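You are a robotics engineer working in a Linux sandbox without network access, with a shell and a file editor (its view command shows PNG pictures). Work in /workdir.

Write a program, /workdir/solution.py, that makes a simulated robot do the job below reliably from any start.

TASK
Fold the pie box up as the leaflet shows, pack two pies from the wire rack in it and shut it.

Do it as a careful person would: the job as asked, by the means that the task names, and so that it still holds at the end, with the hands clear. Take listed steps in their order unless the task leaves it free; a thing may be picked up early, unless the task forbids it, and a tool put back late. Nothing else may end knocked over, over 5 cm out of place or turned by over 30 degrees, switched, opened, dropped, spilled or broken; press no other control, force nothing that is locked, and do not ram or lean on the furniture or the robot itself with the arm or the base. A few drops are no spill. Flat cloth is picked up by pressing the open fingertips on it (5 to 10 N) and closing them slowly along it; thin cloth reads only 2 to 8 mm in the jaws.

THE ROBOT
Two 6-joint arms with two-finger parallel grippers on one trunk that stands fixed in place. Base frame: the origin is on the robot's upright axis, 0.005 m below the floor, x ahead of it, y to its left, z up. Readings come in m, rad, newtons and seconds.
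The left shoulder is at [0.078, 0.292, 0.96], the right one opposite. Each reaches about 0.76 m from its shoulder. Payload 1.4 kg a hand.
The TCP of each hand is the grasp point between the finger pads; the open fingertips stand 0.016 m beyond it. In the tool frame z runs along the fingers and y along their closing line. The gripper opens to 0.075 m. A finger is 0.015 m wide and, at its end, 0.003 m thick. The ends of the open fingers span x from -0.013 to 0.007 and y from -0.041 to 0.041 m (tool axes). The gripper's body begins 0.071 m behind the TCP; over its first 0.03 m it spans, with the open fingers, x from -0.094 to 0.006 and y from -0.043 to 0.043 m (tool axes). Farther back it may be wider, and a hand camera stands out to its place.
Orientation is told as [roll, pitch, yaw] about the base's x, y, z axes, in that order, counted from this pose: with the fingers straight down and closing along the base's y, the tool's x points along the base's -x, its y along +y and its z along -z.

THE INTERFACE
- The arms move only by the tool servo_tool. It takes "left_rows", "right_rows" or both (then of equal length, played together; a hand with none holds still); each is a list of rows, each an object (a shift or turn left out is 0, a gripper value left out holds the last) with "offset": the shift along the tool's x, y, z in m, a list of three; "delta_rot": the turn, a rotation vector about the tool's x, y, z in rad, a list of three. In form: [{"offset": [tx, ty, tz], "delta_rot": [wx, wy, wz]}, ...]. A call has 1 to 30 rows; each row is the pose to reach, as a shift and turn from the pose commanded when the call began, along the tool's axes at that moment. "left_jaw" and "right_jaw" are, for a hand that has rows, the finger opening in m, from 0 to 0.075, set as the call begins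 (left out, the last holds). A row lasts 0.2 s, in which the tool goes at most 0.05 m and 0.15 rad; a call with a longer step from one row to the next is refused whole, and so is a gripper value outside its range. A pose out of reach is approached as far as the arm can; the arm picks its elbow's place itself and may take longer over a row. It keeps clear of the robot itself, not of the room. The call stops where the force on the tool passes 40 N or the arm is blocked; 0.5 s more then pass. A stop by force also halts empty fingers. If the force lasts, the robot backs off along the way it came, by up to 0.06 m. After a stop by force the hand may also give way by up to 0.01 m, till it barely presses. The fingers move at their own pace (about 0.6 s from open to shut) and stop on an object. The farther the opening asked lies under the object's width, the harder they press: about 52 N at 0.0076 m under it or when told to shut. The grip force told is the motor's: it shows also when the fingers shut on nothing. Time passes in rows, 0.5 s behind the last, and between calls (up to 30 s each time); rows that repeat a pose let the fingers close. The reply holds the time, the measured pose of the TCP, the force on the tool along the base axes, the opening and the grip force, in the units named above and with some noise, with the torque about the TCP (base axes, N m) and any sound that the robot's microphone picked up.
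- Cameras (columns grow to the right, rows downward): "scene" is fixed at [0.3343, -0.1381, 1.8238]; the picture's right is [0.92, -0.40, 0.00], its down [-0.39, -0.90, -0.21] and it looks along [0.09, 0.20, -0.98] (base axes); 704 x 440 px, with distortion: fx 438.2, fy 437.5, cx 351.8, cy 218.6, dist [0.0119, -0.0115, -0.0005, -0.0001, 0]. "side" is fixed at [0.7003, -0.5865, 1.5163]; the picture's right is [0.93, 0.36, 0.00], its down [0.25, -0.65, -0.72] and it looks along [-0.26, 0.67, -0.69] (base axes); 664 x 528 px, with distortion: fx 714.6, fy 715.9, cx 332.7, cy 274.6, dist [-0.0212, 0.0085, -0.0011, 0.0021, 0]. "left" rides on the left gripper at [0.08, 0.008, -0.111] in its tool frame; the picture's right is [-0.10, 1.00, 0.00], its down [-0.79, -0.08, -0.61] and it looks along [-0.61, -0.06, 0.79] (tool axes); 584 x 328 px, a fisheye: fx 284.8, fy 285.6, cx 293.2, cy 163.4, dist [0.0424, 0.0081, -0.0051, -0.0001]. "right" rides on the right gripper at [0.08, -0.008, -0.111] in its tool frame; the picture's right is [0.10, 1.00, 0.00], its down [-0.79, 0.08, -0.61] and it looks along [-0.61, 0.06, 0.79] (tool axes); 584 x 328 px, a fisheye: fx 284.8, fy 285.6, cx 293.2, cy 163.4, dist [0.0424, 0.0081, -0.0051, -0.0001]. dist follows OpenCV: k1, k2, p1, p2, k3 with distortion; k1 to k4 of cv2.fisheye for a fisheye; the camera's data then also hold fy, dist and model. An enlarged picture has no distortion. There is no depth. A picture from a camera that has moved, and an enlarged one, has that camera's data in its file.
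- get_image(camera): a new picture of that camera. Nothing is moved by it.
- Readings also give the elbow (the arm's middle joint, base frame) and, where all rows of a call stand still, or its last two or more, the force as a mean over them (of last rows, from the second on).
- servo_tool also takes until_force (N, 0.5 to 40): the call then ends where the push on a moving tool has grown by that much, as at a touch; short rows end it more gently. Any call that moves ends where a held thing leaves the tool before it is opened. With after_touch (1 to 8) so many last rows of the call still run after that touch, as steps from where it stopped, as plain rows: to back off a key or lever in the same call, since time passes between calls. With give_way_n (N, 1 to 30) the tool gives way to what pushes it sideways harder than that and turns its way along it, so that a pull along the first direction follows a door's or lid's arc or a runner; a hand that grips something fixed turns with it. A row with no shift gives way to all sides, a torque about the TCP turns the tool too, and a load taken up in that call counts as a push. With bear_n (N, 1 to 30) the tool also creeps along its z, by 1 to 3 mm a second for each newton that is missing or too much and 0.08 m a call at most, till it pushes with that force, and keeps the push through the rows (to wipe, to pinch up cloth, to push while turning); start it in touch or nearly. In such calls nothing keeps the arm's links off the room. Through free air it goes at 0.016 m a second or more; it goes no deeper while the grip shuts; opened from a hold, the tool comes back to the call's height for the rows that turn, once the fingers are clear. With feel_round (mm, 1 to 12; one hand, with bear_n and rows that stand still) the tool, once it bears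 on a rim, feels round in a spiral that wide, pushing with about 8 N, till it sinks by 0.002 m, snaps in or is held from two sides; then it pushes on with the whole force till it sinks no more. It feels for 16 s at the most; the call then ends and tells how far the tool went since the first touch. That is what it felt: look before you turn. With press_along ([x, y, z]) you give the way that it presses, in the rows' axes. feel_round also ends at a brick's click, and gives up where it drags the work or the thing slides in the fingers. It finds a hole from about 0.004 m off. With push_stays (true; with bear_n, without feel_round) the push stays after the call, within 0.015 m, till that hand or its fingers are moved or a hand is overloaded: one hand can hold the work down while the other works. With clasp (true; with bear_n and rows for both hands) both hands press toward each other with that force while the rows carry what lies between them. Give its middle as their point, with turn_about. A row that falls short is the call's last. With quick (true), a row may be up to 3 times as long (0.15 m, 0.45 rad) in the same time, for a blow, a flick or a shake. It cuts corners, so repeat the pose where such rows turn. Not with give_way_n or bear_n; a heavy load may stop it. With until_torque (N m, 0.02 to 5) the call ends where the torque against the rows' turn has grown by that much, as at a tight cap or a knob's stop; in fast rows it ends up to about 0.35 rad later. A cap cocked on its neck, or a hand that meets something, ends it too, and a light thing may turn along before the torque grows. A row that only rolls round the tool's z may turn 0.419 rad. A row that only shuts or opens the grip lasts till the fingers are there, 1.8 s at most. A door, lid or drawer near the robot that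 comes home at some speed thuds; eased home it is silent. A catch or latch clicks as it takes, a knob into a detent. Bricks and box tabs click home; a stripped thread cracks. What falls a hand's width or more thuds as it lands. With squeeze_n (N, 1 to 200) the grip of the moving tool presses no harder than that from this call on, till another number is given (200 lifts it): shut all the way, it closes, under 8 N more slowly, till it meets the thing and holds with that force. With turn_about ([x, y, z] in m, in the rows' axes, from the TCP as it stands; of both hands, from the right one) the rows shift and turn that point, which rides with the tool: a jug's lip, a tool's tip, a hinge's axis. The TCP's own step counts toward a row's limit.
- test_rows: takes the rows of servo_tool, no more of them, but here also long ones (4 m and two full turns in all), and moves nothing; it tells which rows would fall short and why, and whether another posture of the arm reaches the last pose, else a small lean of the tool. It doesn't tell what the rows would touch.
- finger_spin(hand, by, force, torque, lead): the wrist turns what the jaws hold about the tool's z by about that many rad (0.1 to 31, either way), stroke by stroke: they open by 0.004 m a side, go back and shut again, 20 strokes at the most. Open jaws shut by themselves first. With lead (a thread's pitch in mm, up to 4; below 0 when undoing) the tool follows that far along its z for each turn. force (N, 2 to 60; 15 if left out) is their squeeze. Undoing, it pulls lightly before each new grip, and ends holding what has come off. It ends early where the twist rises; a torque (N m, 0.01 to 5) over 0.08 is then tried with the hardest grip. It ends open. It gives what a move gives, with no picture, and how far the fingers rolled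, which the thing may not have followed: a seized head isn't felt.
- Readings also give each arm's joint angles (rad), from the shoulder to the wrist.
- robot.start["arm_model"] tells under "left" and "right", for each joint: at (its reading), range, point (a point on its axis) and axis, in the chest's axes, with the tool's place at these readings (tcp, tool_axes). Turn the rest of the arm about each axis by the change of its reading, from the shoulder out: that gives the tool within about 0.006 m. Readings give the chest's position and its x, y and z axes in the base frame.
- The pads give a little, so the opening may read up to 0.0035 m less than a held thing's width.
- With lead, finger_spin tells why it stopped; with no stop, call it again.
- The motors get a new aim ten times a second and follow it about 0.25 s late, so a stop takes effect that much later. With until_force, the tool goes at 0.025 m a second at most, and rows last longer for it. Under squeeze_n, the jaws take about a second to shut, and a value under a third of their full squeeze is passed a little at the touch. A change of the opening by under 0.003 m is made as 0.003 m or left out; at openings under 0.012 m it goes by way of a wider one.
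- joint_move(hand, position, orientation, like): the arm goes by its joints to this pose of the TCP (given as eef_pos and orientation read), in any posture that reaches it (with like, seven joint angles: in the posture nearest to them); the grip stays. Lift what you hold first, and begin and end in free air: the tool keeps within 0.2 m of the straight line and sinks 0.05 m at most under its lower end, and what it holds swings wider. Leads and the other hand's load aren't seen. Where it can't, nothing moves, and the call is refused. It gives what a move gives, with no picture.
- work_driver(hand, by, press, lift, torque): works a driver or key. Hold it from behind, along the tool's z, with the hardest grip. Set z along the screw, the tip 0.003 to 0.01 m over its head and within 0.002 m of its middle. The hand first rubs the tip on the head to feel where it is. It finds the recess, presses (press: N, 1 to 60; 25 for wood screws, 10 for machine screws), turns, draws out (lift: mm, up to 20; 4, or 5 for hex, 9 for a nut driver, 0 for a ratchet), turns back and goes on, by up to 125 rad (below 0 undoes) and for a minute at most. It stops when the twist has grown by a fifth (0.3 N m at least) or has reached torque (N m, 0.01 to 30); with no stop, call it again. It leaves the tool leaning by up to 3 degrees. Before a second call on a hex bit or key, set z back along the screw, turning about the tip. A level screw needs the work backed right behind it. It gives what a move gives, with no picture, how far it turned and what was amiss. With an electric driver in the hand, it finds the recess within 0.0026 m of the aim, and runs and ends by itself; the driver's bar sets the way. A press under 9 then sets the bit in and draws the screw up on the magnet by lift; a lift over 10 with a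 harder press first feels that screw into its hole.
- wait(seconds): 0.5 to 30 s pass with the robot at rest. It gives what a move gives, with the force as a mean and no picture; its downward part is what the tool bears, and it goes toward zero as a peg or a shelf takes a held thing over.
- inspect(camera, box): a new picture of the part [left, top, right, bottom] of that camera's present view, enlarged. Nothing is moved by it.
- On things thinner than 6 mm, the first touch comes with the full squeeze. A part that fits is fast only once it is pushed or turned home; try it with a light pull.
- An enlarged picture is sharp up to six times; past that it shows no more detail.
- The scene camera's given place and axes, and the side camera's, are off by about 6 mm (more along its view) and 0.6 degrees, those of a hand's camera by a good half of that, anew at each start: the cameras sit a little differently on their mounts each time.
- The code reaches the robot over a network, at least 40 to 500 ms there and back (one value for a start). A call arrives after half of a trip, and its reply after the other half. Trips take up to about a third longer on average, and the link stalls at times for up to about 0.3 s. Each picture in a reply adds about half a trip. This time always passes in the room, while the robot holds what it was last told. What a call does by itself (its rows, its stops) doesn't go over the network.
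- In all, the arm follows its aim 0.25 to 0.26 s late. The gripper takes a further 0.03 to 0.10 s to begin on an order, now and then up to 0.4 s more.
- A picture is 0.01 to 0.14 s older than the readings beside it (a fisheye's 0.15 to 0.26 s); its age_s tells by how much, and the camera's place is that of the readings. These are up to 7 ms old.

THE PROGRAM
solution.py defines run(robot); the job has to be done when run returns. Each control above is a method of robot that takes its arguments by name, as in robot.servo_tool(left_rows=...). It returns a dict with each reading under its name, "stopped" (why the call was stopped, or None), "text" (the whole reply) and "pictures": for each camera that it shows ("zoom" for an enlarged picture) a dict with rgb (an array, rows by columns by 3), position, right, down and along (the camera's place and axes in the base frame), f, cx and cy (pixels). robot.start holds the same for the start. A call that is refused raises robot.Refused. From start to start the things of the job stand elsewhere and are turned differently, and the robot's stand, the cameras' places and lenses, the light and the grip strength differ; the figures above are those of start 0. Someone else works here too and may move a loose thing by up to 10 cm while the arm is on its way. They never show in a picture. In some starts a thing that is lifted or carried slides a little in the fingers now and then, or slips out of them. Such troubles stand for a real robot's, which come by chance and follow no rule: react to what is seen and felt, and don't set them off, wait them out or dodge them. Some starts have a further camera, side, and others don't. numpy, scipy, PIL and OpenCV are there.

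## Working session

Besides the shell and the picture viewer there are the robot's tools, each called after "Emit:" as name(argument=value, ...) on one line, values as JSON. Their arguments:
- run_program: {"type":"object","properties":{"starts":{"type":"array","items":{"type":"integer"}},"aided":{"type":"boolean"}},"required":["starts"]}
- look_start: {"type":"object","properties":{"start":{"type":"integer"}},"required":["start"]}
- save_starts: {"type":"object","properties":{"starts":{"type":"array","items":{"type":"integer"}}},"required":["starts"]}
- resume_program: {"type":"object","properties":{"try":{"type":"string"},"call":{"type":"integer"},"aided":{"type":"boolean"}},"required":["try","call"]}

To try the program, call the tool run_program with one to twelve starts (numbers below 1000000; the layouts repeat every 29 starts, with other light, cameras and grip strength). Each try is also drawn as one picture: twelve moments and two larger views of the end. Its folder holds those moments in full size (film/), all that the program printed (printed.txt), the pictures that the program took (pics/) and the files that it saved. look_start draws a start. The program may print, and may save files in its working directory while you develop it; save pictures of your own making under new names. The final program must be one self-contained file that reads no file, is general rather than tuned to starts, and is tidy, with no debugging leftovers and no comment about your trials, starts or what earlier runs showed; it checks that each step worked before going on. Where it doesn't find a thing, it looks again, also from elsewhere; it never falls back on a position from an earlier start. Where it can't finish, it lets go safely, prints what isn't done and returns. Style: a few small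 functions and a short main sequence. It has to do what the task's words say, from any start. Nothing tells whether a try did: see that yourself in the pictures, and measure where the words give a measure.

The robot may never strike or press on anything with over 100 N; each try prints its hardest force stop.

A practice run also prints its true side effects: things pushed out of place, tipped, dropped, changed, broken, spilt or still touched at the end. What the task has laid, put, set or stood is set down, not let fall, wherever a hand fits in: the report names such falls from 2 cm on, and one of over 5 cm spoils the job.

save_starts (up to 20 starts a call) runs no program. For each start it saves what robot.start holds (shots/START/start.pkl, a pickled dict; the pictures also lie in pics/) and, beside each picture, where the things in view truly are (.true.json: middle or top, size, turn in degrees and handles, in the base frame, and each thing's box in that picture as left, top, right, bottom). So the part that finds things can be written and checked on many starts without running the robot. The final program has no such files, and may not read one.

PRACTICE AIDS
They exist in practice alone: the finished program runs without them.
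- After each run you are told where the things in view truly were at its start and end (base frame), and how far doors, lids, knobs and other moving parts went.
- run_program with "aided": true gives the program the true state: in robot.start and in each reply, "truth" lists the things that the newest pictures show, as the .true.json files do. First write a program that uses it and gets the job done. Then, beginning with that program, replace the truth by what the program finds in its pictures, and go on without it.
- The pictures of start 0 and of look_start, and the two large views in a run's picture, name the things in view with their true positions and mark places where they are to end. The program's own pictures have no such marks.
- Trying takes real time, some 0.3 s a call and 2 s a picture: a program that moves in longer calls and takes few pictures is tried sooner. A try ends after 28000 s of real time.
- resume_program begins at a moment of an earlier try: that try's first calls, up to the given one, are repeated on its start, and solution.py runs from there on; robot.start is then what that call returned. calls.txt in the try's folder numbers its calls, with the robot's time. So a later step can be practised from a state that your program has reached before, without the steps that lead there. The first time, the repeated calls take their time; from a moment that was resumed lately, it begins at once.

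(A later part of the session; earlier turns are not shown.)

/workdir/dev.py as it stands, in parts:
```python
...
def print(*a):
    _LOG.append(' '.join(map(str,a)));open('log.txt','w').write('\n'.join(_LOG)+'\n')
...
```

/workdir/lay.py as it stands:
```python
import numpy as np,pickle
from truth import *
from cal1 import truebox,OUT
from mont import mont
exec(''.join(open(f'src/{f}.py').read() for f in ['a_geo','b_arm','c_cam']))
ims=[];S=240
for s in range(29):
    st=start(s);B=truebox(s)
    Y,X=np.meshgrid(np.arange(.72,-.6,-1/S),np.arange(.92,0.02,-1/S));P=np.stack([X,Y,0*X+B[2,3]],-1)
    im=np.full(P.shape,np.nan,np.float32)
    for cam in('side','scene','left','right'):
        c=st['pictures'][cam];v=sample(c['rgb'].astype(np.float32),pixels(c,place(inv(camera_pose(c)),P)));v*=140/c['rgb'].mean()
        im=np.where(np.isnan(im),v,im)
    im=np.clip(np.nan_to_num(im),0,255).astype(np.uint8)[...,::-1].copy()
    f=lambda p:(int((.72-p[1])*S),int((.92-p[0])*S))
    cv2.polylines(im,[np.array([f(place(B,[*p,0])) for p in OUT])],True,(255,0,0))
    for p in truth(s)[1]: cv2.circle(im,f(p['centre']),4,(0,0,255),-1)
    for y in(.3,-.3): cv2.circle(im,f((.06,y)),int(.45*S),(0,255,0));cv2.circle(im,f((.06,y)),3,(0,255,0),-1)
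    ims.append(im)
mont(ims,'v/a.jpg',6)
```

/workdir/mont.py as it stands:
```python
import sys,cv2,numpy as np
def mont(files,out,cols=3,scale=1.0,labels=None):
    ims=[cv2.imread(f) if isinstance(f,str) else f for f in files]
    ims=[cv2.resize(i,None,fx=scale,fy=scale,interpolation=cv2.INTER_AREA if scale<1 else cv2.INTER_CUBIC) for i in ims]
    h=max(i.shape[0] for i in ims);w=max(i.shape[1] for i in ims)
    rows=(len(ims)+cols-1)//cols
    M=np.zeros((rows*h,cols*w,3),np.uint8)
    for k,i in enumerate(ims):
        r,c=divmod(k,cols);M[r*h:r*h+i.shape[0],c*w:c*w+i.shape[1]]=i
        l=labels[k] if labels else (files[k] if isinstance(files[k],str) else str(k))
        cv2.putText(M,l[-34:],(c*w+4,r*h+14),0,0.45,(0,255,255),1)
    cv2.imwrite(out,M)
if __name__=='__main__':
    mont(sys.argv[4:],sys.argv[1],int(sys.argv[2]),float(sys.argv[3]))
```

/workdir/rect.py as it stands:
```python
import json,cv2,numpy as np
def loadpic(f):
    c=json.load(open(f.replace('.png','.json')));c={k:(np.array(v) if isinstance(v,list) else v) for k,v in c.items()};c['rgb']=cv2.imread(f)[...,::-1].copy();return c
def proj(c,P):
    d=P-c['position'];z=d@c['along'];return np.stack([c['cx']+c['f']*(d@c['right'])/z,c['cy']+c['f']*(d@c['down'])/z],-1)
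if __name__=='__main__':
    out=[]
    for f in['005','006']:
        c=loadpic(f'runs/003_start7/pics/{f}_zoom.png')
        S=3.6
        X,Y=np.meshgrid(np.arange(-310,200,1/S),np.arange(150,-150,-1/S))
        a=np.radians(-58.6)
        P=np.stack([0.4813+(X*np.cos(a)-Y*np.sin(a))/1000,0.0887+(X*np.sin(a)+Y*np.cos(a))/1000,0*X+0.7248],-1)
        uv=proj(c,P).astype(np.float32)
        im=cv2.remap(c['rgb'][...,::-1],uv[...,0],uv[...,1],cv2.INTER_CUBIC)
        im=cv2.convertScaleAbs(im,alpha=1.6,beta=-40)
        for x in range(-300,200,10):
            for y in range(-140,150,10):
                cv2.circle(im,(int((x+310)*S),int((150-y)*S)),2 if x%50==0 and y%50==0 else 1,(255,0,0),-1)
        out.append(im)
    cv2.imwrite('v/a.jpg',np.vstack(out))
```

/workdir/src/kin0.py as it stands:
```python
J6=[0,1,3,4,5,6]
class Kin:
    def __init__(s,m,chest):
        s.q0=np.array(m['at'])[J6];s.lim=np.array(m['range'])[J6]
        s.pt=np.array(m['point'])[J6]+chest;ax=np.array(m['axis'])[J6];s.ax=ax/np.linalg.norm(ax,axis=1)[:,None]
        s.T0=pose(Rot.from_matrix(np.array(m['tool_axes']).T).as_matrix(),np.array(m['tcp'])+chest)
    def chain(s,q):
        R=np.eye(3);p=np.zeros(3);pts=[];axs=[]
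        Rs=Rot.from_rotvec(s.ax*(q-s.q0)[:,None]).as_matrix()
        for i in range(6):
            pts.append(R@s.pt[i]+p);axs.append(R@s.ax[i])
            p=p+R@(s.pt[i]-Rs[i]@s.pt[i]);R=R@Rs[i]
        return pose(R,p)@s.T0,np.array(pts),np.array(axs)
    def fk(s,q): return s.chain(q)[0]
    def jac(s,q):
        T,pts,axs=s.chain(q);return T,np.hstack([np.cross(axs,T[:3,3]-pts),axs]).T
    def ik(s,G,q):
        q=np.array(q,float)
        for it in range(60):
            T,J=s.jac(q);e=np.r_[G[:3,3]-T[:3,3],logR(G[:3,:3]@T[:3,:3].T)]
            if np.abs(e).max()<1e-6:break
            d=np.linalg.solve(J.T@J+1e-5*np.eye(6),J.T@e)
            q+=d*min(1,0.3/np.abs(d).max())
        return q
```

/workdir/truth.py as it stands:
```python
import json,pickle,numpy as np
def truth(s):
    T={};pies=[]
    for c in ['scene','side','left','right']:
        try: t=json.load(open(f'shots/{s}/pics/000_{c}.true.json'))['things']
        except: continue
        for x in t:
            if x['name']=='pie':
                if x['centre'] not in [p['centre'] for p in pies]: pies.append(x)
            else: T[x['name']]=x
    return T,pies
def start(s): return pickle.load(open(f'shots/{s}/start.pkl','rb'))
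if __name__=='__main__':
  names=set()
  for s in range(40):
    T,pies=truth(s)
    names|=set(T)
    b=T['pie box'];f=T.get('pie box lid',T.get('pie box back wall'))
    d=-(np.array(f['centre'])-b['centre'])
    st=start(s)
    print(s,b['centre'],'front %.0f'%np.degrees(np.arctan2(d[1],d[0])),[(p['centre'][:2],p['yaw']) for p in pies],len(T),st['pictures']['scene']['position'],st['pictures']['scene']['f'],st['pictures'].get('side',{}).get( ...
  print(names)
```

```bash
cd /workdir && cat src/vis0.py cal1.py cal4.py; ls runs | tail -30; ls runs/006_start1 runs/006_start1/pics | head -40
```

```text
HALF=[(-291,60.4),(-248,72.3),(-248,77),(-240.8,77),(-225.3,119.8),(-173.8,119.8),(-145,102),(-135.9,94.5),(-129,85),(-127.2,77),(-120.3,77),(-120.3,81.5),(-66,81.5),(-66,84.5),(-124.5,84.5),(-124.5,120.5),(-104.7,130.3),(-66,130.3),(-66,132.3),(66,132.3),(66,130.3),(104.7,130.3),(124.5,120.5),(124.5,84.5),(66,84.5),(66,82.7),(120.3,82.7),(120.3,79),(173.8,76),(173.8,62),(176.7,60),(176.7,29),(173.8,27.5)]
OUT=np.array(HALF+[(x,-y) for x,y in HALF[::-1]])/1000
def outline_samples(step=0.005):
    P=[];N=[]
    for a,b in zip(OUT,np.roll(OUT,-1,0)):
        L=np.linalg.norm(b-a);m=(a+b)/2
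        if L<0.008 or (0.08<abs(m[1])<0.086 and abs(m[0])<0.13): continue
        n=max(1,int(L/step));d=(b-a)/L
        for t in np.linspace(0.003,L-0.003,n) if n>1 else [L/2]: P.append([*(a+d*t),0.0016]);N.append([-d[1],d[0],0])
    return np.array(P),np.array(N)
OP,ON=outline_samples()
def cam_pose(c): return pose(Rot.from_matrix(np.array([c['right'],c['down'],c['along']]).T).as_matrix(),c['position'])
def ap(T,P): return np.asarray(P)@T[:3,:3].T+T[:3,3]
def pix(c,P):
    x,y,z=P[...,0],P[...,1],P[...,2];k=c.get('dist')
    if c.get('model')=='fisheye':
        r=np.hypot(x,y)+1e-9;t=np.arctan2(r,z);t2=np.minimum(t,1.4)**2
        s=t*(1+t2*(k[0]+t2*(k[1]+t2*(k[2]+t2*k[3]))))/r;x=x*s;y=y*s
    else:
        z=np.maximum(z,1e-3);x=x/z;y=y/z
        if k is not None:
            r=np.minimum(x*x+y*y,1.5);s=1+r*(k[0]+r*(k[1]+r*k[4]))
            x,y=x*s+2*k[2]*x*y+k[3]*(r+2*x*x),y*s+k[2]*(r+2*y*y)+2*k[3]*x*y
    return np.stack([c['cx']+c['f']*x,c['cy']+c.get('fy',c['f'])*y],-1)
def samp(im,uv):
    uv=uv.astype(np.float32);return cv2.remap(im,uv[...,0],uv[...,1],cv2.INTER_LINEAR,borderMode=cv2.BORDER_CONSTANT,borderValue=(np.nan,)*3)
def fit_flat(c,T,verbose=False):
    # T: blank in camera
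    L=np.log(cv2.GaussianBlur(c['rgb'].astype(np.float32),(0,0),0.7)+8)
    warm=L[...,0]-L[...,2]
    a=pix(c,ap(T,OP-ON*0.004));b=pix(c,ap(T,OP+ON*0.004))
    best=None
    for wz in np.radians([-6,-3,0,3,6]):
      W=np.array([[wx,wy,wz] for wx in np.radians(np.arange(-10,10.1,.7)) for wy in np.radians(np.arange(-10,10.1,.7))])
      Rs=Rot.from_rotvec(W).as_matrix()
      a=pix(c,ap(T,OP-ON*0.005)@Rs.transpose(0,2,1));b=pix(c,ap(T,OP+ON*0.005)@Rs.transpose(0,2,1))
      s=np.nansum(np.clip(np.minimum(samp(warm,b)-samp(warm,a),samp(L[...,2].copy(),a)-samp(L[...,2].copy(),b)),0,0.2),1)
      if best is None or s.max()>best[0]: best=(s.max(),Rs[s.argmax()])
    T=pose(best[1])@T
    B=cv2.GaussianBlur(c['rgb'][...,2].astype(np.float32),(0,0),0.7)
    for reach in[14,10,7,4,3,2.5]:
        p=pix(c,ap(T,OP));t=pix(c,ap(T,OP+np.cross(ON,[0,0,1])*1e-4))-p;t/=np.linalg.norm(t,axis=1)[:,None]
        n=np.c_[t[:,1],-t[:,0]];n*=np.sign(((pix(c,ap(T,OP+ON*1e-3))-p)*n).sum(1))[:,None]
        s=np.arange(-reach-2,reach+2.1,0.5);uv=p[:,None]+n[:,None]*s[None,:,None]
        v=samp(B,uv);gr=np.nan_to_num(v[:,2:-6]-v[:,6:-2]);s=s[4:-4]
        k=np.clip(gr.argmax(1),1,len(s)-2);i=np.arange(len(k));g0,g1,g2=gr[i,k-1],gr[i,k],gr[i,k+1]
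        off=s[k]+0.5*np.clip(0.5*(g0-g2)/np.minimum(g0-2*g1+g2,-1e-6),-1,1)
        e=p+n*off[:,None]
        wo=samp(warm,(e+n*5)[None])[0]-samp(warm,(e-n*3)[None])[0]
        ok=(g1>0.08*np.nanmax(np.nan_to_num(v),1))&(wo>0.06)
        for it in range(4):
            P=ap(T,OP);p=pix(c,P);r=((e-p)*n).sum(1)
            J=np.stack([((pix(c,P+1e-5*(np.eye(3)[j] if j<3 else np.cross(np.eye(3)[j-3],P)))-p)*n).sum(1)/1e-5 for j in range(6)],1)
            w=ok/(1+(r/(reach/5))**2)**(2 if reach<8 else 1)
            H=J.T@(J*w[:,None])+np.diag([1e4]*3+[1e2]*3)*(reach/4)**2
            d=np.linalg.solve(H,J.T@(w*r));T=pose(rv(d[3:]),d[:3])@T
    good=ok&(np.abs(r)<1)
    return T,good.sum(),r[good].std(),H,e[good]
exec(open('src/base0.py').read());exec(open('src/kin0.py').read());exec(open('src/vis0.py').read())
from truth import *
from mont import mont
import warnings;warnings.simplefilter('ignore')
LOC={'pie box':(0,0),'pie box back wall':(-94.7,0),'pie box front wall':(94.8,0),'pie box lid':(-184.2,0),'pie box lid flap':(-269.1,0),'pie box wall top':(123.7,0),'pie box left side':(0,-107.2),'pie box right side':(0,107.2),'pie box left lid wing':(-187.2,-96.2),'pie box right lid wing':(-187.2,96.2),'pie box left back ear':(-94.2,-107.1),'pie box right back ear':(-94.2,107.1),'pie box left front ear':(95.1,-106.8),'pie box right front ear':(95.1,106.8),'pie box inner wall':(151.8,0)}
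def truebox(s):
    T,_=truth(s);n=[k for k in LOC if k in T]
    a=np.array([complex(*LOC[k]) for k in n])/1000;b=np.array([complex(*T[k]['centre'][:2]) for k in n])
    r=np.sum((b-b.mean())*np.conj(a-a.mean()));r/=abs(r);o=b.mean()-r*a.mean()
    return pose(rz(np.degrees(np.angle(r))),[o.real,o.imag,(T['pie box']['centre'][2]+sum(T['pie box']['foot_top_z']))/3])
if __name__=='__main__':
  ims=[];res={}
  for s in[7,1,4]:
    L=pickle.load(open(f'runs/006_start{s}/log.pkl','rb'));B=truebox(s)
    for i,(h,qq,r) in enumerate(L):
        c=r['pictures'][h];C=cam_pose(c)
        T,n,sd,H,e=fit_flat(c,inv(C)@B)
        Ct=B@inv(T)
        if h=='scene': print(s,h,n,sd,Ct[:3,3]-C[:3,3]);continue
        M=read_pose(r,h);Mt=Ct@inv(C)@M
        q=np.array(r[h+'_joint angles'])[J6]
        bad=np.abs(q-qq[1]).max()>0.05
        if s==7 and i%2: print(s,h,n,'%.2f'%sd,((Mt[:3,3]-M[:3,3])*1000).round(1),np.degrees(logR(M[:3,:3].T@Mt[:3,:3])).round(1),np.sign(qq[1]-qq[0]),bad)
        if bad and not res.get(('bad',s,h)): res[('bad',s,h)]=1;print('first bad',s,h,i,qq,q,r['text'][:200], r['stopped'])
        res.setdefault((s,h),[]).append((q,qq,M,C,T,H,n,B,bad))
        im=c['rgb'][...,::-1].copy()
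        for p in e: cv2.circle(im,(int(p[0]),int(p[1])),1,(255,0,0),-1)
        if i%14==3: ims.append(im)
  pickle.dump(res,open('cal1.pkl','wb'));mont(ims,'v/a.jpg',3)
from cal1 import *
for f in['a_geo','b_arm','c_cam']: exec(open(f'src/{f}.py').read())
from scipy.optimize import least_squares
from rect import loadpic
res=pickle.load(open('cal1.pkl','rb'));CAL={}
for key,D in res.items():
    if key[0]=='bad':continue
    s,h=key;A=Arm(h,start(s))
    Q=A.inverse(np.array([d[2] for d in D]));sl=np.clip(np.diff(Q,axis=0,prepend=[D[0][1][0]])/0.02,-1,1)
    ok=np.array([d[6]>60 for d in D]);D=[d for d in D if d[6]>60];Q=Q[ok];sl=sl[ok]
    C=np.array([d[7]@inv(d[4]) for d in D]);W=np.array([np.linalg.cholesky(inv(inv(d[5])*0.5+np.diag([.0005**2]*3+[.001**2]*3))).T for d in D])
    def f(x):
        e=ERROR_MEAN+ERROR_SPREAD*x;E=inv(A.true(Q,sl,e)@A.lens@nudge(e[-6:]))@C
        r=(W@np.c_[E[:,:3,3],rotvec(E[:,:3,:3])][...,None])[...,0]
        r=r/(1+(r**2).sum(1,keepdims=True)/12)**.25
        return np.r_[r.ravel(),x]
    r=least_squares(f,np.zeros(39));A.error=ERROR_MEAN+ERROR_SPREAD*r.x;CAL[key]=A.error.round(5).tolist()
    print(key,r.cost,np.abs(Q-np.array([d[0] for d in D])).max(),np.abs(A.solve(A.true(Q))-Q).max(),A.error[6:12],A.error[-6:])
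print(A.lengths,A.crook,A.wrist)
pickle.dump(CAL,open('CAL.pkl','wb'))
# finger shape
st=start(7);A=Arm('left',st);A.error=np.array(CAL[7,'left']);B=truebox(7)
c=loadpic('runs/003_start7/pics/005_zoom.png');T=fit_flat(c,inv(camera_pose(c))@B);print(T[1:3]);Cs=B@inv(T[0]);print(Cs[:3,3]-c['position'])
ims=[]
for f,q,plane in[('040',[0.328,0.876,1.419,0.653,0.82,0.326],0),('042',[0.278,0.794,1.726,0.482,0.806,1.824],1)]:
    c=loadpic(f'runs/004_start7/pics/{f}_zoom.png');M=A.true(np.array(q));S=5
    U,Z=np.meshgrid(np.arange(-110,110,1/S) if plane==0 else np.arange(-80,80,1/S),np.arange(-150,25,1/S))
    P=np.stack([U,0*U-40,Z] if plane==0 else [0*U+3,U,Z],-1)/1000
    print(place(inv(M),Cs[:3,3]))
    im=np.nan_to_num(sample(c['rgb'][...,::-1].astype(np.float32),pixels(c,place(inv(Cs)@M,P))));im=(255*(im/255)**.6).astype(np.uint8)
    for u in range(int(U.min()),110,10):
        for z in range(-150,25,10): cv2.circle(im,(int((u-U.min())*S),int((z+150)*S)),3 if u%50==0 and z%50==0 else 1,(0,0,255),-1)
    ims.append(im)
cv2.imwrite('v/a.jpg',np.hstack(ims))
028_start1
029_start1
030_start1
031_start1
032_start1
033_start1
034_start1
035_start1
036_start1
037_start1
038_start1
039_start1
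040_start1
041_start1
042_start1
043_start1
044_start1
045_start1
046_start1
047_start1
048_start1
049_start1
050_start1
051_start1
052_start1
053_start1
054_start1
055_start1
056_start1
057_start1
runs/006_start1:
calls.txt
film
film.png
log.pkl
pics
printed.txt
solution.py

runs/006_start1/pics:
000_left.json
000_left.png
000_right.json
000_right.png
000_scene.json
000_scene.png
000_side.json
000_side.png
004_scene.json
004_scene.png
008_left.json
008_left.png
011_left.json
011_left.png
014_left.json
014_left.png
016_left.json
016_left.png
020_left.json
020_left.png
024_left.json
024_left.png
027_left.json
027_left.png
029_left.json
029_left.png
032_left.json
032_left.png
035_left.json
035_left.png
```

```bash
cd /workdir && python3 lay.py; tail -40 runs/006_start1/solution.py; cat shots/0/pics/000_scene.true.json | head -c 2500
```

```text
    def ik(s,G,q):
        q=np.array(q,float)
        for it in range(60):
            T,J=s.jac(q);e=np.r_[G[:3,3]-T[:3,3],logR(G[:3,:3]@T[:3,:3].T)]
            if np.abs(e).max()<1e-6:break
            d=np.linalg.solve(J.T@J+1e-5*np.eye(6),J.T@e)
            q+=d*min(1,0.3/np.abs(d).max())
        return q
def run(robot):
    g=Rig(robot)
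    K={h:Kin(robot.start['arm_model'][h],np.array([0,0,.96])) for h in('left','right')}
    q={h:K[h].q0.copy() for h in K}
    for h in K: g.cmd[h]=K[h].fk(q[h])
    box=np.array([t for t in robot.start['truth'] if t['name']=='pie box'][0]['centre'])
    def goq(h,q2,**kw):
        n=int(np.abs(q2-q[h]).sum()/0.14)+3
        n=max(n,int(np.abs(q2-q[h])[:3].sum()/0.07)+1)
        r=g.play({h:[K[h].fk(q[h]+(q2-q[h])*min(1,(k+1)/n)) for k in range(n+1)]},**kw);q[h]=q2;return r
    rng=np.random.default_rng(0);log=[]
    home={h:K[h].ik(pose(DOWN,[0.3,0.45 if h=='left' else -0.4,1.0]),q[h]) for h in K}
    for h in K: goq(h,home[h])
    log.append(('scene',None,robot.get_image(camera='scene')))
    for h in K:
        n=0
        while n<28:
            p=box+np.r_[rng.uniform(-.1,.04),rng.uniform(-.12,.12),rng.uniform(.07,.18)]
            az=np.degrees(np.arctan2(p[1]-K[h].pt[0][1],p[0]-0.06))
            T=pose(rz(az)@ry(-rng.uniform(-10,45))@rx(rng.uniform(-35,35))@rz(rng.uniform(-100,100))@DOWN,p)
            cam=T[:3,3]+T[:3,:3]@[.08,0,-.111];al=T[:3,:3]@[-.4,0,.92]
            hit=cam+al*(box[2]-cam[2])/al[2]
            if np.linalg.norm(hit-box)>0.1: continue
            q2=K[h].ik(T,home[h])
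            if np.abs(K[h].fk(q2)-T).max()>1e-4 or (q2<K[h].lim[:,0]+.08).any() or (q2>K[h].lim[:,1]-.08).any() or q2[2]<0.5: continue
            q1=q[h].copy()
            r=goq(h,q2,**{h+'_jaw':[0.075,0.04,0][n%3]});n+=1
            r2=robot.get_image(camera=h)
            log.append((h,(q1,q2),{**r,**r2}))
        goq(h,home[h])
    print(r2.keys())
    pickle.dump(log,open('log.pkl','wb'))
{"time_s": 0.0, "things": [{"name": "pie box", "centre": [0.496, 0.166, 0.737], "size": [0.163, 0.138, 0.003], "yaw": 67.0, "tilt": 0, "foot_top_z": [0.735, 0.738], "box": [336, 147, 391, 209]}, {"name": "pie", "centre": [0.55, -0.046, 0.763], "size": [0.05, 0.094, 0.027], "yaw": -78.0, "tilt": 0, "foot_top_z": [0.749, 0.777], "box": [398, 224, 439, 261]}, {"name": "pie box inside", "top": [0.495, 0.166, 0.738], "size": [0.136, 0.101], "yaw": 67.0}, {"name": "pie", "centre": [0.573, -0.131, 0.763], "size": [0.05, 0.094, 0.027], "yaw": -71.0, "tilt": 0, "foot_top_z": [0.749, 0.777], "box": [422, 251, 463, 291]}, {"name": "pie box left lid wing", "centre": [0.286, 0.152, 0.737], "handles": [[0.269, 0.142, 0.737]], "moves": "turns", "axis": [-0.92, 0.4, 0.0], "pivot": [0.296, 0.169, 0.737], "now": 0.0, "shut_open": [90.0, 0.0], "box": [268, 206, 314, 223]}, {"name": "pie box lid", "centre": [0.327, 0.239, 0.737], "moves": "turns", "axis": [0.4, 0.92, 0.0], "pivot": [0.386, 0.214, 0.737], "now": -0.0, "shut_open": [90.0, 0.0], "box": [265, 153, 317, 207]}, {"name": "pie box lid flap", "centre": [0.249, 0.273, 0.737], "handles": [[0.237, 0.279, 0.737]], "moves": "turns", "axis": [0.4, 0.92, 0.0], "pivot": [0.269, 0.265, 0.737], "now": 0.0, "shut_open": [90.0, 0.0], "box": [249, 155, 267, 205]}, {"name": "pie box left back ear", "centre": [0.367, 0.105, 0.737], "handles": [[0.351, 0.123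, 0.737]], "moves": "turns", "axis": [0.4, 0.92, 0.0], "pivot": [0.393, 0.093, 0.737], "now": 0.0, "shut_open": [90.0, 0.0], "box": [314, 210, 337, 227]}, {"name": "pie box back wall", "centre": [0.409, 0.203, 0.737], "moves": "turns", "axis": [0.4, 0.92, 0.0], "pivot": [0.433, 0.193, 0.737], "now": -0.0, "shut_open": [90.0, 0.0], "box": [315, 147, 336, 208]}, {"name": "pie box right lid wing", "centre": [0.363, 0.329, 0.737], "handles": [[0.358, 0.348, 0.737]], "moves": "turns", "axis": [0.92, -0.4, 0.0], "pivot": [0.358, 0.31, 0.737], "now": 0.0, "shut_open": [90.0, 0.0]}, {"name": "pie box left side", "centre": [0.453, 0.067, 0.737], "moves": "turns", "axis": [-0.92, 0.4, 0.0], "pivot": [0.464, 0.091, 0.737], "now": 0.0, "shut_open": [90.0, 0.0], "box": [337, 208, 390, 228]}, {"name": "pie box right back ear", "centre": [0.452, 0.301, 0.737], "handles": [[0.431, 0.306, 0.737]], "moves": "turns", "axis": [0.4, 0.92, 0.0], "pivot": [0.479, 0.291, 0.737], "now": 0.0, "shut_open": [90.0, 0.0], "box": [332, 130, 338, 147]}, {"name": "pie box right side", "centre": [0.539, 0.264, 0.7
```

View /workdir/v/a.jpg

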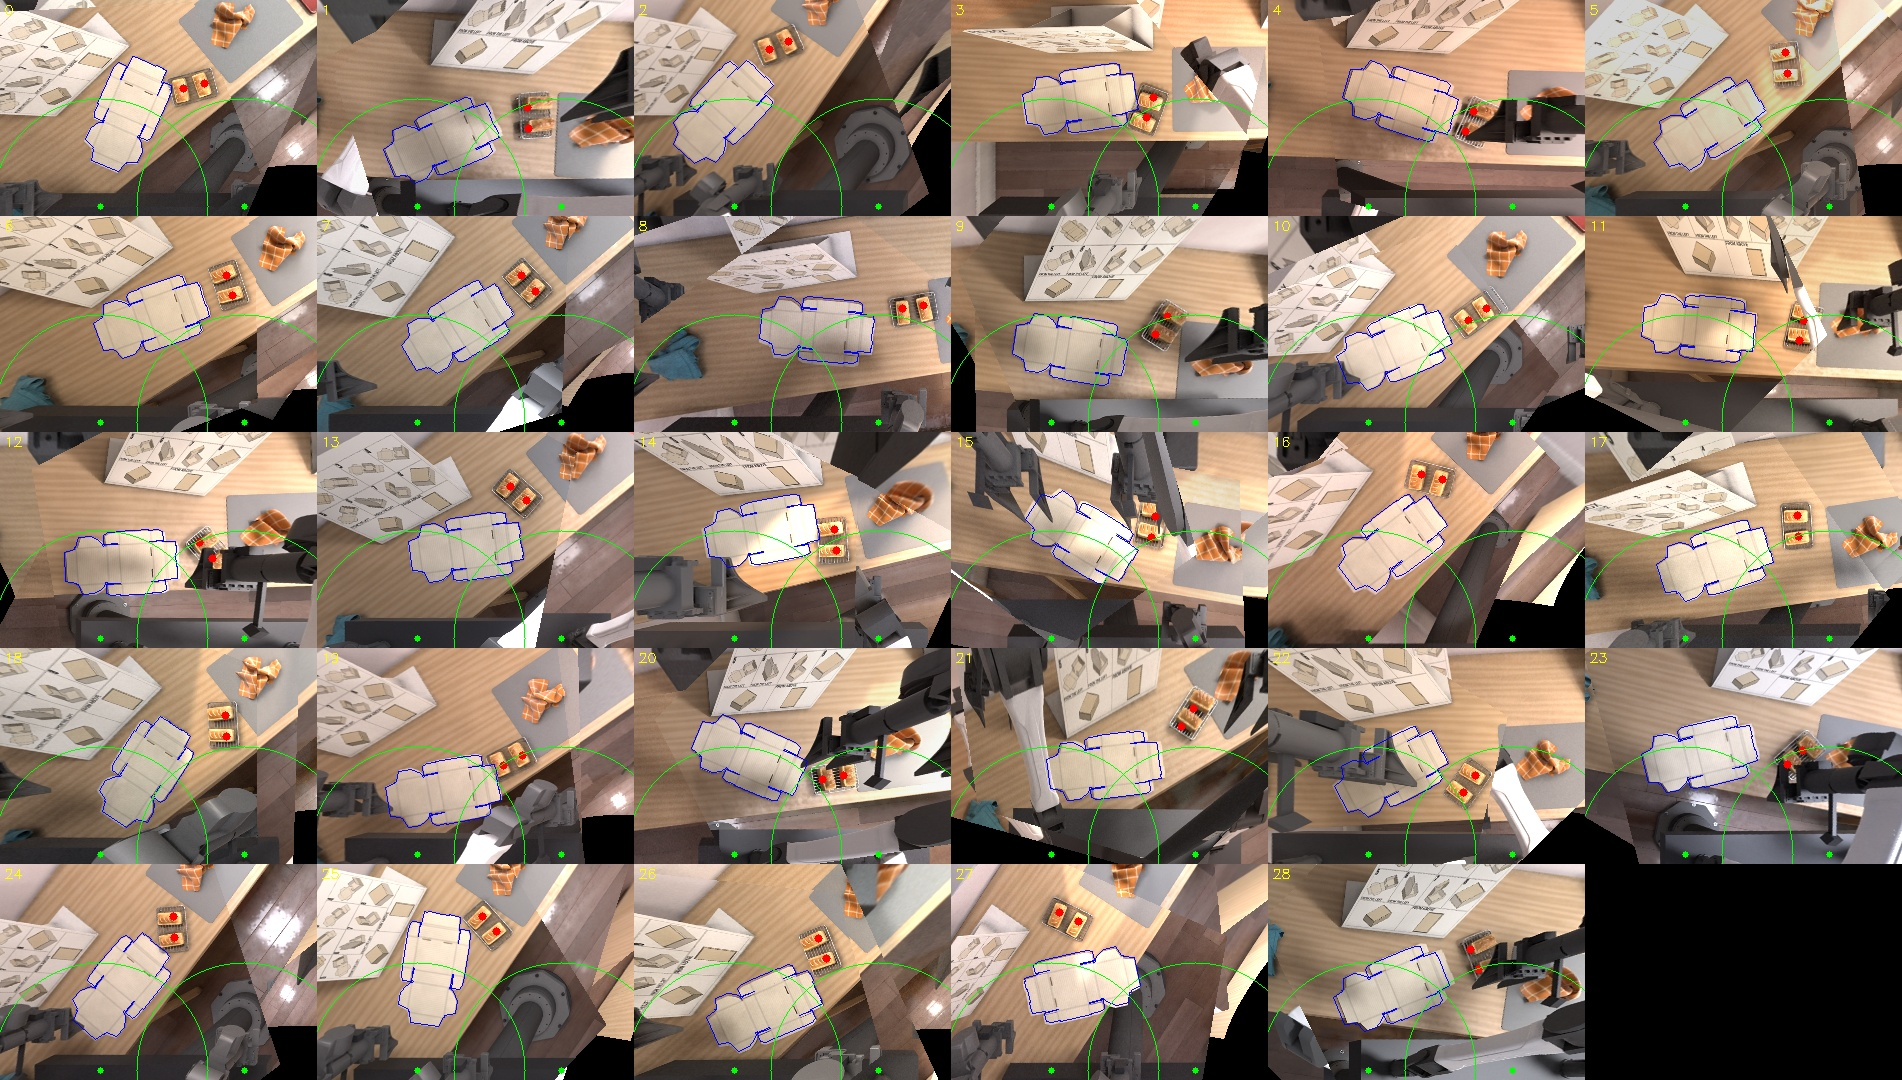

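```bash
cd /workdir && cat > x.py <<'E'
from truth import *
from mont import mont
import os
np.set_printoptions(precision=2,suppress=True,linewidth=200)
T,p=truth(1)
for k,v in T.items():
    if not k.startswith('pie box'): print(k,v)
for s in range(40):
    st=start(s);print(s,'side' in st['pictures'],np.array(st['left_eef_pos']),np.array(st['right_eef_pos']),np.array(st['pictures']['scene']['position']),np.array(st['pictures'].get('side',{}).get('position',0)),st['pictures']['scene']['rgb'].shape[:2],round(st['pictures']['scene']['f']),np.array(st['left_orientation']))
mont([f'shots/{s}/pics/000_scene.png' for s in range(0,36,3)],'v/a.jpg',4,.68)
E
python3 x.py
```

```text
wire rack {'name': 'wire rack', 'centre': [0.427, -0.157, 0.73], 'size': [0.122, 0.189, 0.014], 'yaw': 93.0, 'tilt': 0, 'foot_top_z': [0.723, 0.737], 'box': [221, 12, 344, 165]}
0 True [0.29 0.18 0.99] [ 0.28 -0.44  0.97] [ 0.33 -0.14  1.82] [ 0.7  -0.59  1.52] (440, 704) 438 [ 0.01 -0.02  0.  ]
1 True [0.29 0.17 1.01] [ 0.37 -0.14  0.94] [ 0.15 -0.01  1.73] [0.14 0.84 1.33] (440, 704) 484 [ 0.01 -0.02 -0.  ]
2 True [0.32 0.28 0.98] [0.27 0.02 0.94] [ 0.36 -0.21  2.01] [ 0.91 -0.78  2.07] (440, 704) 590 [ 0.01 -0.01 -0.  ]
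3 True [0.32 0.53 0.95] [ 0.36 -0.16  0.95] [0.13 0.09 1.69] [ 0.99 -0.6   1.63] (440, 704) 565 [ 0.02 -0.01  0.01]
4 True [0.36 0.17 0.94] [ 0.29 -0.16  0.99] [0.58 0.1  1.73] [0.38 0.83 1.34] (440, 704) 412 [ 0.01 -0.02 -0.  ]
5 True [0.33 0.22 0.99] [ 0.28 -0.45  1.01] [ 0.32 -0.13  1.81] [ 0.63 -0.83  1.82] (440, 704) 550 [ 0.   -0.02  0.  ]
6 True [0.26 0.09 1.01] [ 0.24 -0.49  1.01] [ 0.36 -0.16  1.81] [ 0.52 -0.8   1.43] (440, 704) 556 [-0.02  0.   -0.01]
7 True [0.31 0.13 0.99] [ 0.31 -0.54  0.93] [ 0.4  -0.09  1.87] [ 0.49 -0.76  1.52] (440, 704) 586 [ 0.02  0.02 -0.01]
8 True [0.4  0.39 0.93] [ 0.32 -0.44  0.94] [ 0.09 -0.23  1.76] [ 0.85 -0.54  1.59] (440, 704) 535 [0.02 0.01 0.01]
9 True [0.26 0.08 1.01] [ 0.27 -0.46  0.95] [0.64 0.03 1.79] [0.18 0.77 1.43] (440, 704) 590 [-0.02 -0.01 -0.  ]
10 True [0.36 0.17 0.95] [ 0.27 -0.45  1.02] [ 0.2  -0.11  1.81] [ 0.75 -0.48  1.56] (440, 704) 525 [-0.01 -0.01  0.  ]
11 True [0.26 0.47 0.97] [ 0.4  -0.21  0.93] [0.25 0.42 1.68] [-0.1  -0.31  1.43] (440, 704) 430 [0.02 0.01 0.01]
12 True [0.29 0.16 1.01] [ 0.32 -0.11  0.99] [0.5  0.23 2.08] [0.32 0.66 1.53] (440, 704) 590 [-0.01  0.   -0.  ]
13 True [0.27 0.45 0.99] [ 0.32 -0.54  0.94] [0.13 0.07 1.86] [ 0.33 -0.64  1.66] (440, 704) 504 [0.02 0.01 0.  ]
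14 True [0.31 0.12 0.99] [ 0.3  -0.14  1.01] [ 0.51 -0.01  1.7 ] [ 0.39 -0.59  1.31] (440, 704) 523 [ 0.   -0.01 -0.  ]
15 True [0.36 0.17 0.95] [ 0.3  -0.14  0.98] [0.82 0.08 1.71] [-0.1  -0.25  1.42] (440, 704) 560 [ 0.   -0.02 -0.  ]
16 True [0.32 0.23 0.94] [ 0.27 -0.05  0.94] [ 0.43 -0.01  1.71] [ 0.99 -0.39  1.29] (440, 704) 566 [ 0.01  0.02 -0.  ]
17 True [0.26 0.08 1.  ] [ 0.32 -0.54  0.94] [ 0.15 -0.17  1.83] [ 0.75 -0.55  1.65] (440, 704) 589 [-0.01 -0.01 -0.01]
18 True [0.37 0.14 0.94] [ 0.3  -0.56  0.94] [ 0.45 -0.36  1.8 ] [ 0.48 -0.87  1.39] (440, 704) 465 [-0.01 -0.   -0.  ]
19 True [0.3  0.15 0.98] [ 0.27 -0.45  0.98] [ 0.36 -0.22  1.84] [ 0.49 -0.91  1.79] (440, 704) 438 [-0.02 -0.01 -0.  ]
20 True [0.34 0.2  0.97] [ 0.32 -0.11  0.99] [0.77 0.19 2.04] [0.15 0.75 1.47] (440, 704) 590 [-0.   -0.01 -0.  ]
21 True [0.37 0.46 0.94] [ 0.32 -0.23  0.97] [-0.06  0.06  2.07] [-0.24  0.27  1.47] (440, 704) 590 [ 0.02 -0.01  0.01]
22 True [0.37 0.15 0.95] [ 0.3  -0.14  1.  ] [ 0.24 -0.11  1.72] [ 0.23 -0.59  1.35] (440, 704) 370 [ 0.   -0.02 -0.  ]
23 True [0.3  0.15 1.02] [ 0.27 -0.46  1.  ] [ 0.76 -0.11  1.85] [0.33 0.68 1.62] (440, 704) 590 [-0.02  0.    0.  ]
24 True [0.34 0.21 0.95] [ 0.29 -0.42  0.99] [ 0.24 -0.22  2.2 ] [ 0.79 -0.79  1.87] (440, 704) 590 [ 0.01 -0.02  0.  ]
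25 True [0.32 0.23 0.97] [ 0.26 -0.08  1.01] [0.46 0.01 1.72] [ 0.86 -0.5   1.83] (440, 704) 413 [ 0.01 -0.01  0.  ]
26 True [0.36 0.17 0.95] [ 0.28 -0.44  0.97] [ 0.49 -0.19  1.78] [ 0.61 -0.71  1.34] (440, 704) 477 [-0.   -0.01  0.  ]
27 True [0.38 0.4  0.94] [ 0.27 -0.01  0.94] [0.22 0.2  1.73] [ 1.1  -0.07  1.86] (440, 704) 506 [ 0.01 -0.01 -0.01]
28 True [0.31 0.14 0.98] [ 0.35 -0.5   0.95] [ 0.07 -0.12  1.84] [0.03 1.03 1.65] (440, 704) 590 [-0.01 -0.   -0.  ]
29 True [0.29 0.17 1.  ] [ 0.28 -0.44  1.  ] [ 0.34 -0.18  1.82] [ 0.74 -0.62  1.47] (440, 704) 434 [ 0.01 -0.02 -0.  ]
30 True [0.3  0.15 1.02] [ 0.31 -0.13  1.01] [0.17 0.12 1.76] [0.71 0.48 1.62] (440, 704) 500 [ 0.   -0.02 -0.01]
31 True [0.32 0.34 0.98] [ 0.27 -0.03  0.95] [0.37 0.08 1.75] [ 0.57 -0.44  1.47] (440, 704) 590 [ 0.   -0.01 -0.01]
32 True [0.26 0.47 0.96] [ 0.36 -0.17  0.94] [0.27 0.23 1.7 ] [ 0.66 -0.47  1.4 ] (440, 704) 502 [0.01 0.01 0.01]
33 True [0.3  0.15 0.98] [ 0.36 -0.17  0.95] [0.66 0.05 1.72] [-0.04  0.63  1.39] (440, 704) 521 [ 0.01 -0.02 -0.  ]
34 True [0.33 0.21 0.98] [ 0.27 -0.44  0.99] [ 0.32 -0.13  1.8 ] [ 0.88 -0.95  1.55] (440, 704) 544 [-0.02 -0.01  0.  ]
35 True [0.32 0.09 0.97] [ 0.3  -0.56  0.95] [ 0.31 -0.22  1.84] [ 0.62 -0.99  1.8 ] (440, 704) 544 [-0.02 -0.   -0.01]
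36 True [0.36 0.16 0.95] [ 0.29 -0.16  0.99] [ 0.17 -0.13  1.74] [ 0.95 -0.89  1.59] (440, 704) 590 [ 0.02  0.02 -0.  ]
37 True [0.4  0.38 0.94] [ 0.26 -0.36  0.97] [ 0.17 -0.11  1.8 ] [ 0.63 -0.86  1.36] (440, 704) 517 [0.   0.01 0.01]
38 True [0.25 0.1  1.02] [ 0.26 -0.46  1.01] [0.61 0.06 1.8 ] [-0.15  0.77  1.82] (440, 704) 590 [-0.02 -0.01 -0.  ]
39 True [0.3  0.15 1.01] [ 0.27 -0.45  0.97] [ 0.24 -0.32  2.11] [ 0.73 -0.62  1.4 ] (440, 704) 590 [ 0.   -0.02  0.  ]
```

View /workdir/v/a.jpg

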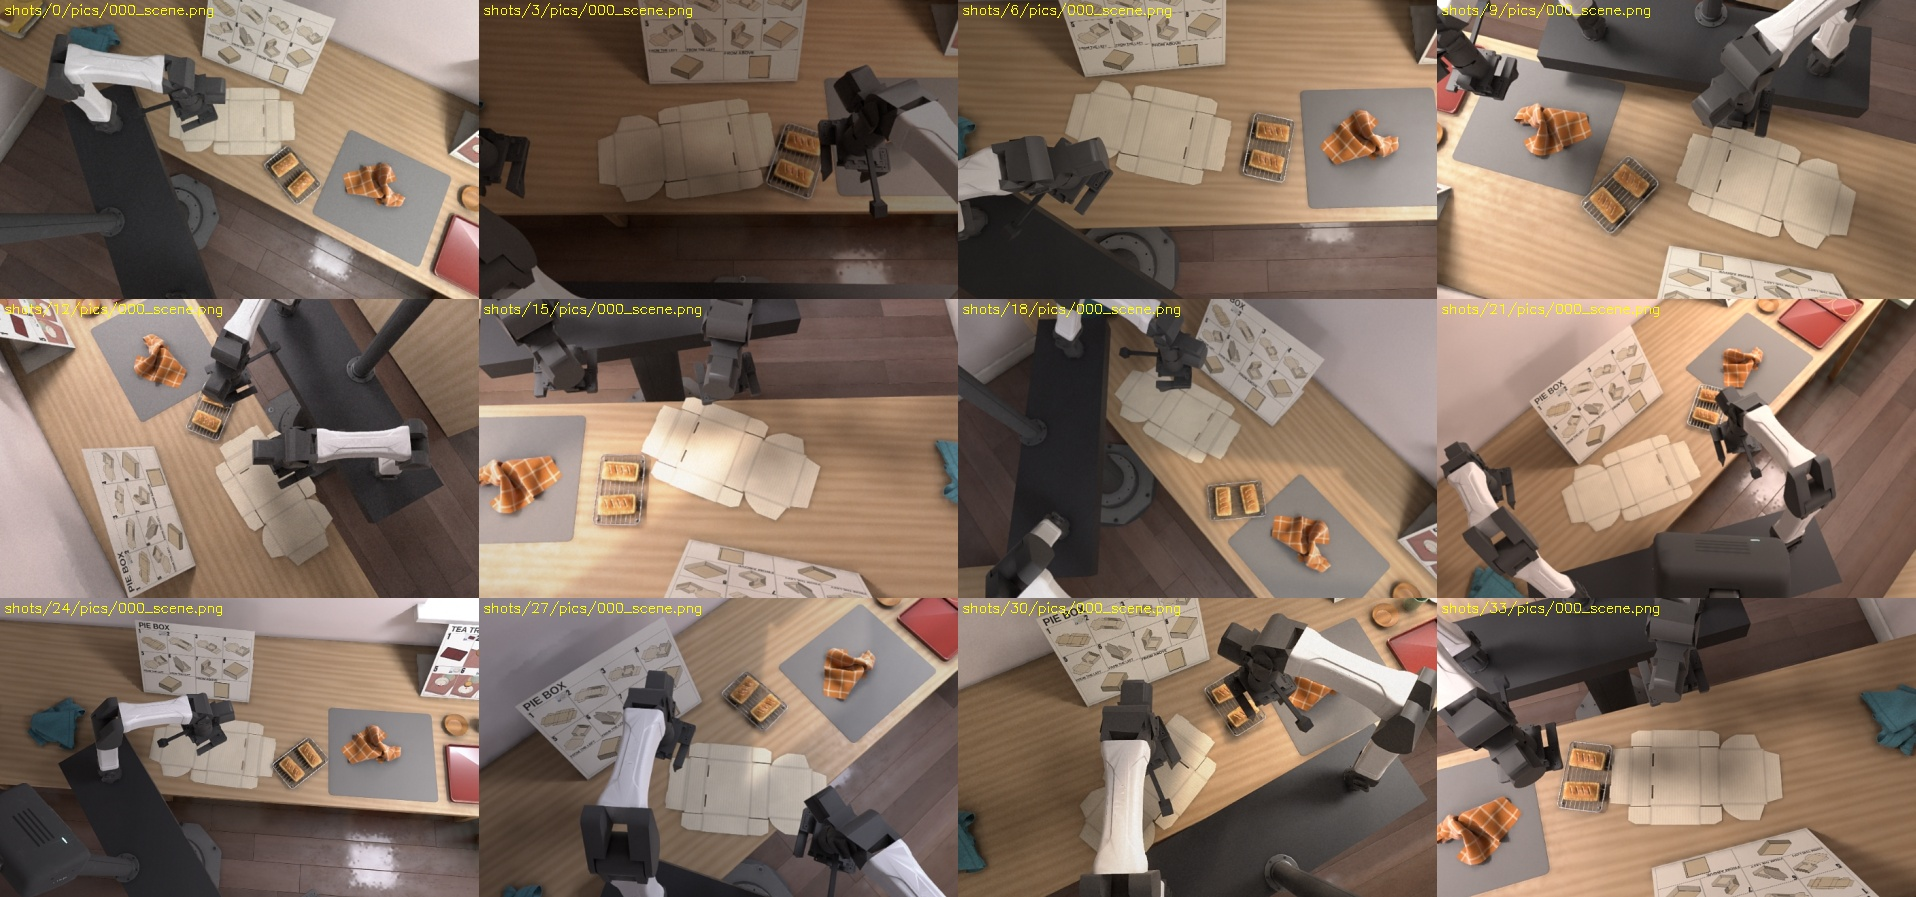

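```bash
cd /workdir && for r in 032 040 042 043 052 053 054 056 057; do echo $r $(ls runs/${r}_start1/pics/*.png | xargs -n1 basename | sed 's/.png//' | tr '\n' ' '); done
```

```text
032 000_left 000_right 000_scene 000_side 004_scene 020_scene 038_scene 055_scene 078_scene 093_scene 109_scene 124_scene 145_scene 146_zoom 162_scene 179_scene 195_scene 210_scene 211_zoom 224_scene 225_zoom
040 150_zoom 154_side 155_scene 179_side 180_scene 204_side 205_scene
042 235_scene 246_side 247_scene 267_side 268_scene 289_side 290_scene 312_side 313_scene 339_side 340_scene
043 344_scene 351_zoom 354_zoom 357_zoom 361_zoom 367_side 368_scene
052 371_scene 410_side 411_scene
053 412_scene 429_side 430_scene 442_side 443_scene 457_side 458_scene 471_side 472_scene 493_side 494_scene
054 500_scene 512_side 513_scene 525_side 526_scene 539_side 540_scene 553_side 554_scene 567_side 568_scene 589_side 590_scene 602_side 603_scene 616_side 617_scene 630_side 631_scene 652_side 653_scene 673_side 674_scene
056 623_scene 636_side 637_scene 655_side 656_scene 662_zoom 675_side 676_scene 685_zoom 691_zoom 697_zoom 705_side 706_scene 727_zoom 732_side 733_scene
057 738_scene 751_zoom 757_zoom 767_side 768_scene 777_zoom 783_zoom 792_side 793_scene 802_zoom 808_zoom 814_zoom 820_zoom 828_zoom 834_zoom 840_zoom 846_zoom 853_zoom 857_side 858_scene 859_zoom
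```

```bash
cd /workdir && python3 mont.py v/a.jpg 3 1 $(ls runs/006_start1/pics/*left.png | sed -n '3p;4p;5p') $(ls runs/006_start4/pics/*right.png | sed -n '3p;7p;11p') runs/056_start1/pics/662_zoom.png runs/032_start1/pics/211_zoom.png runs/057_start1/pics/859_zoom.png
```

```text
(no output)
```

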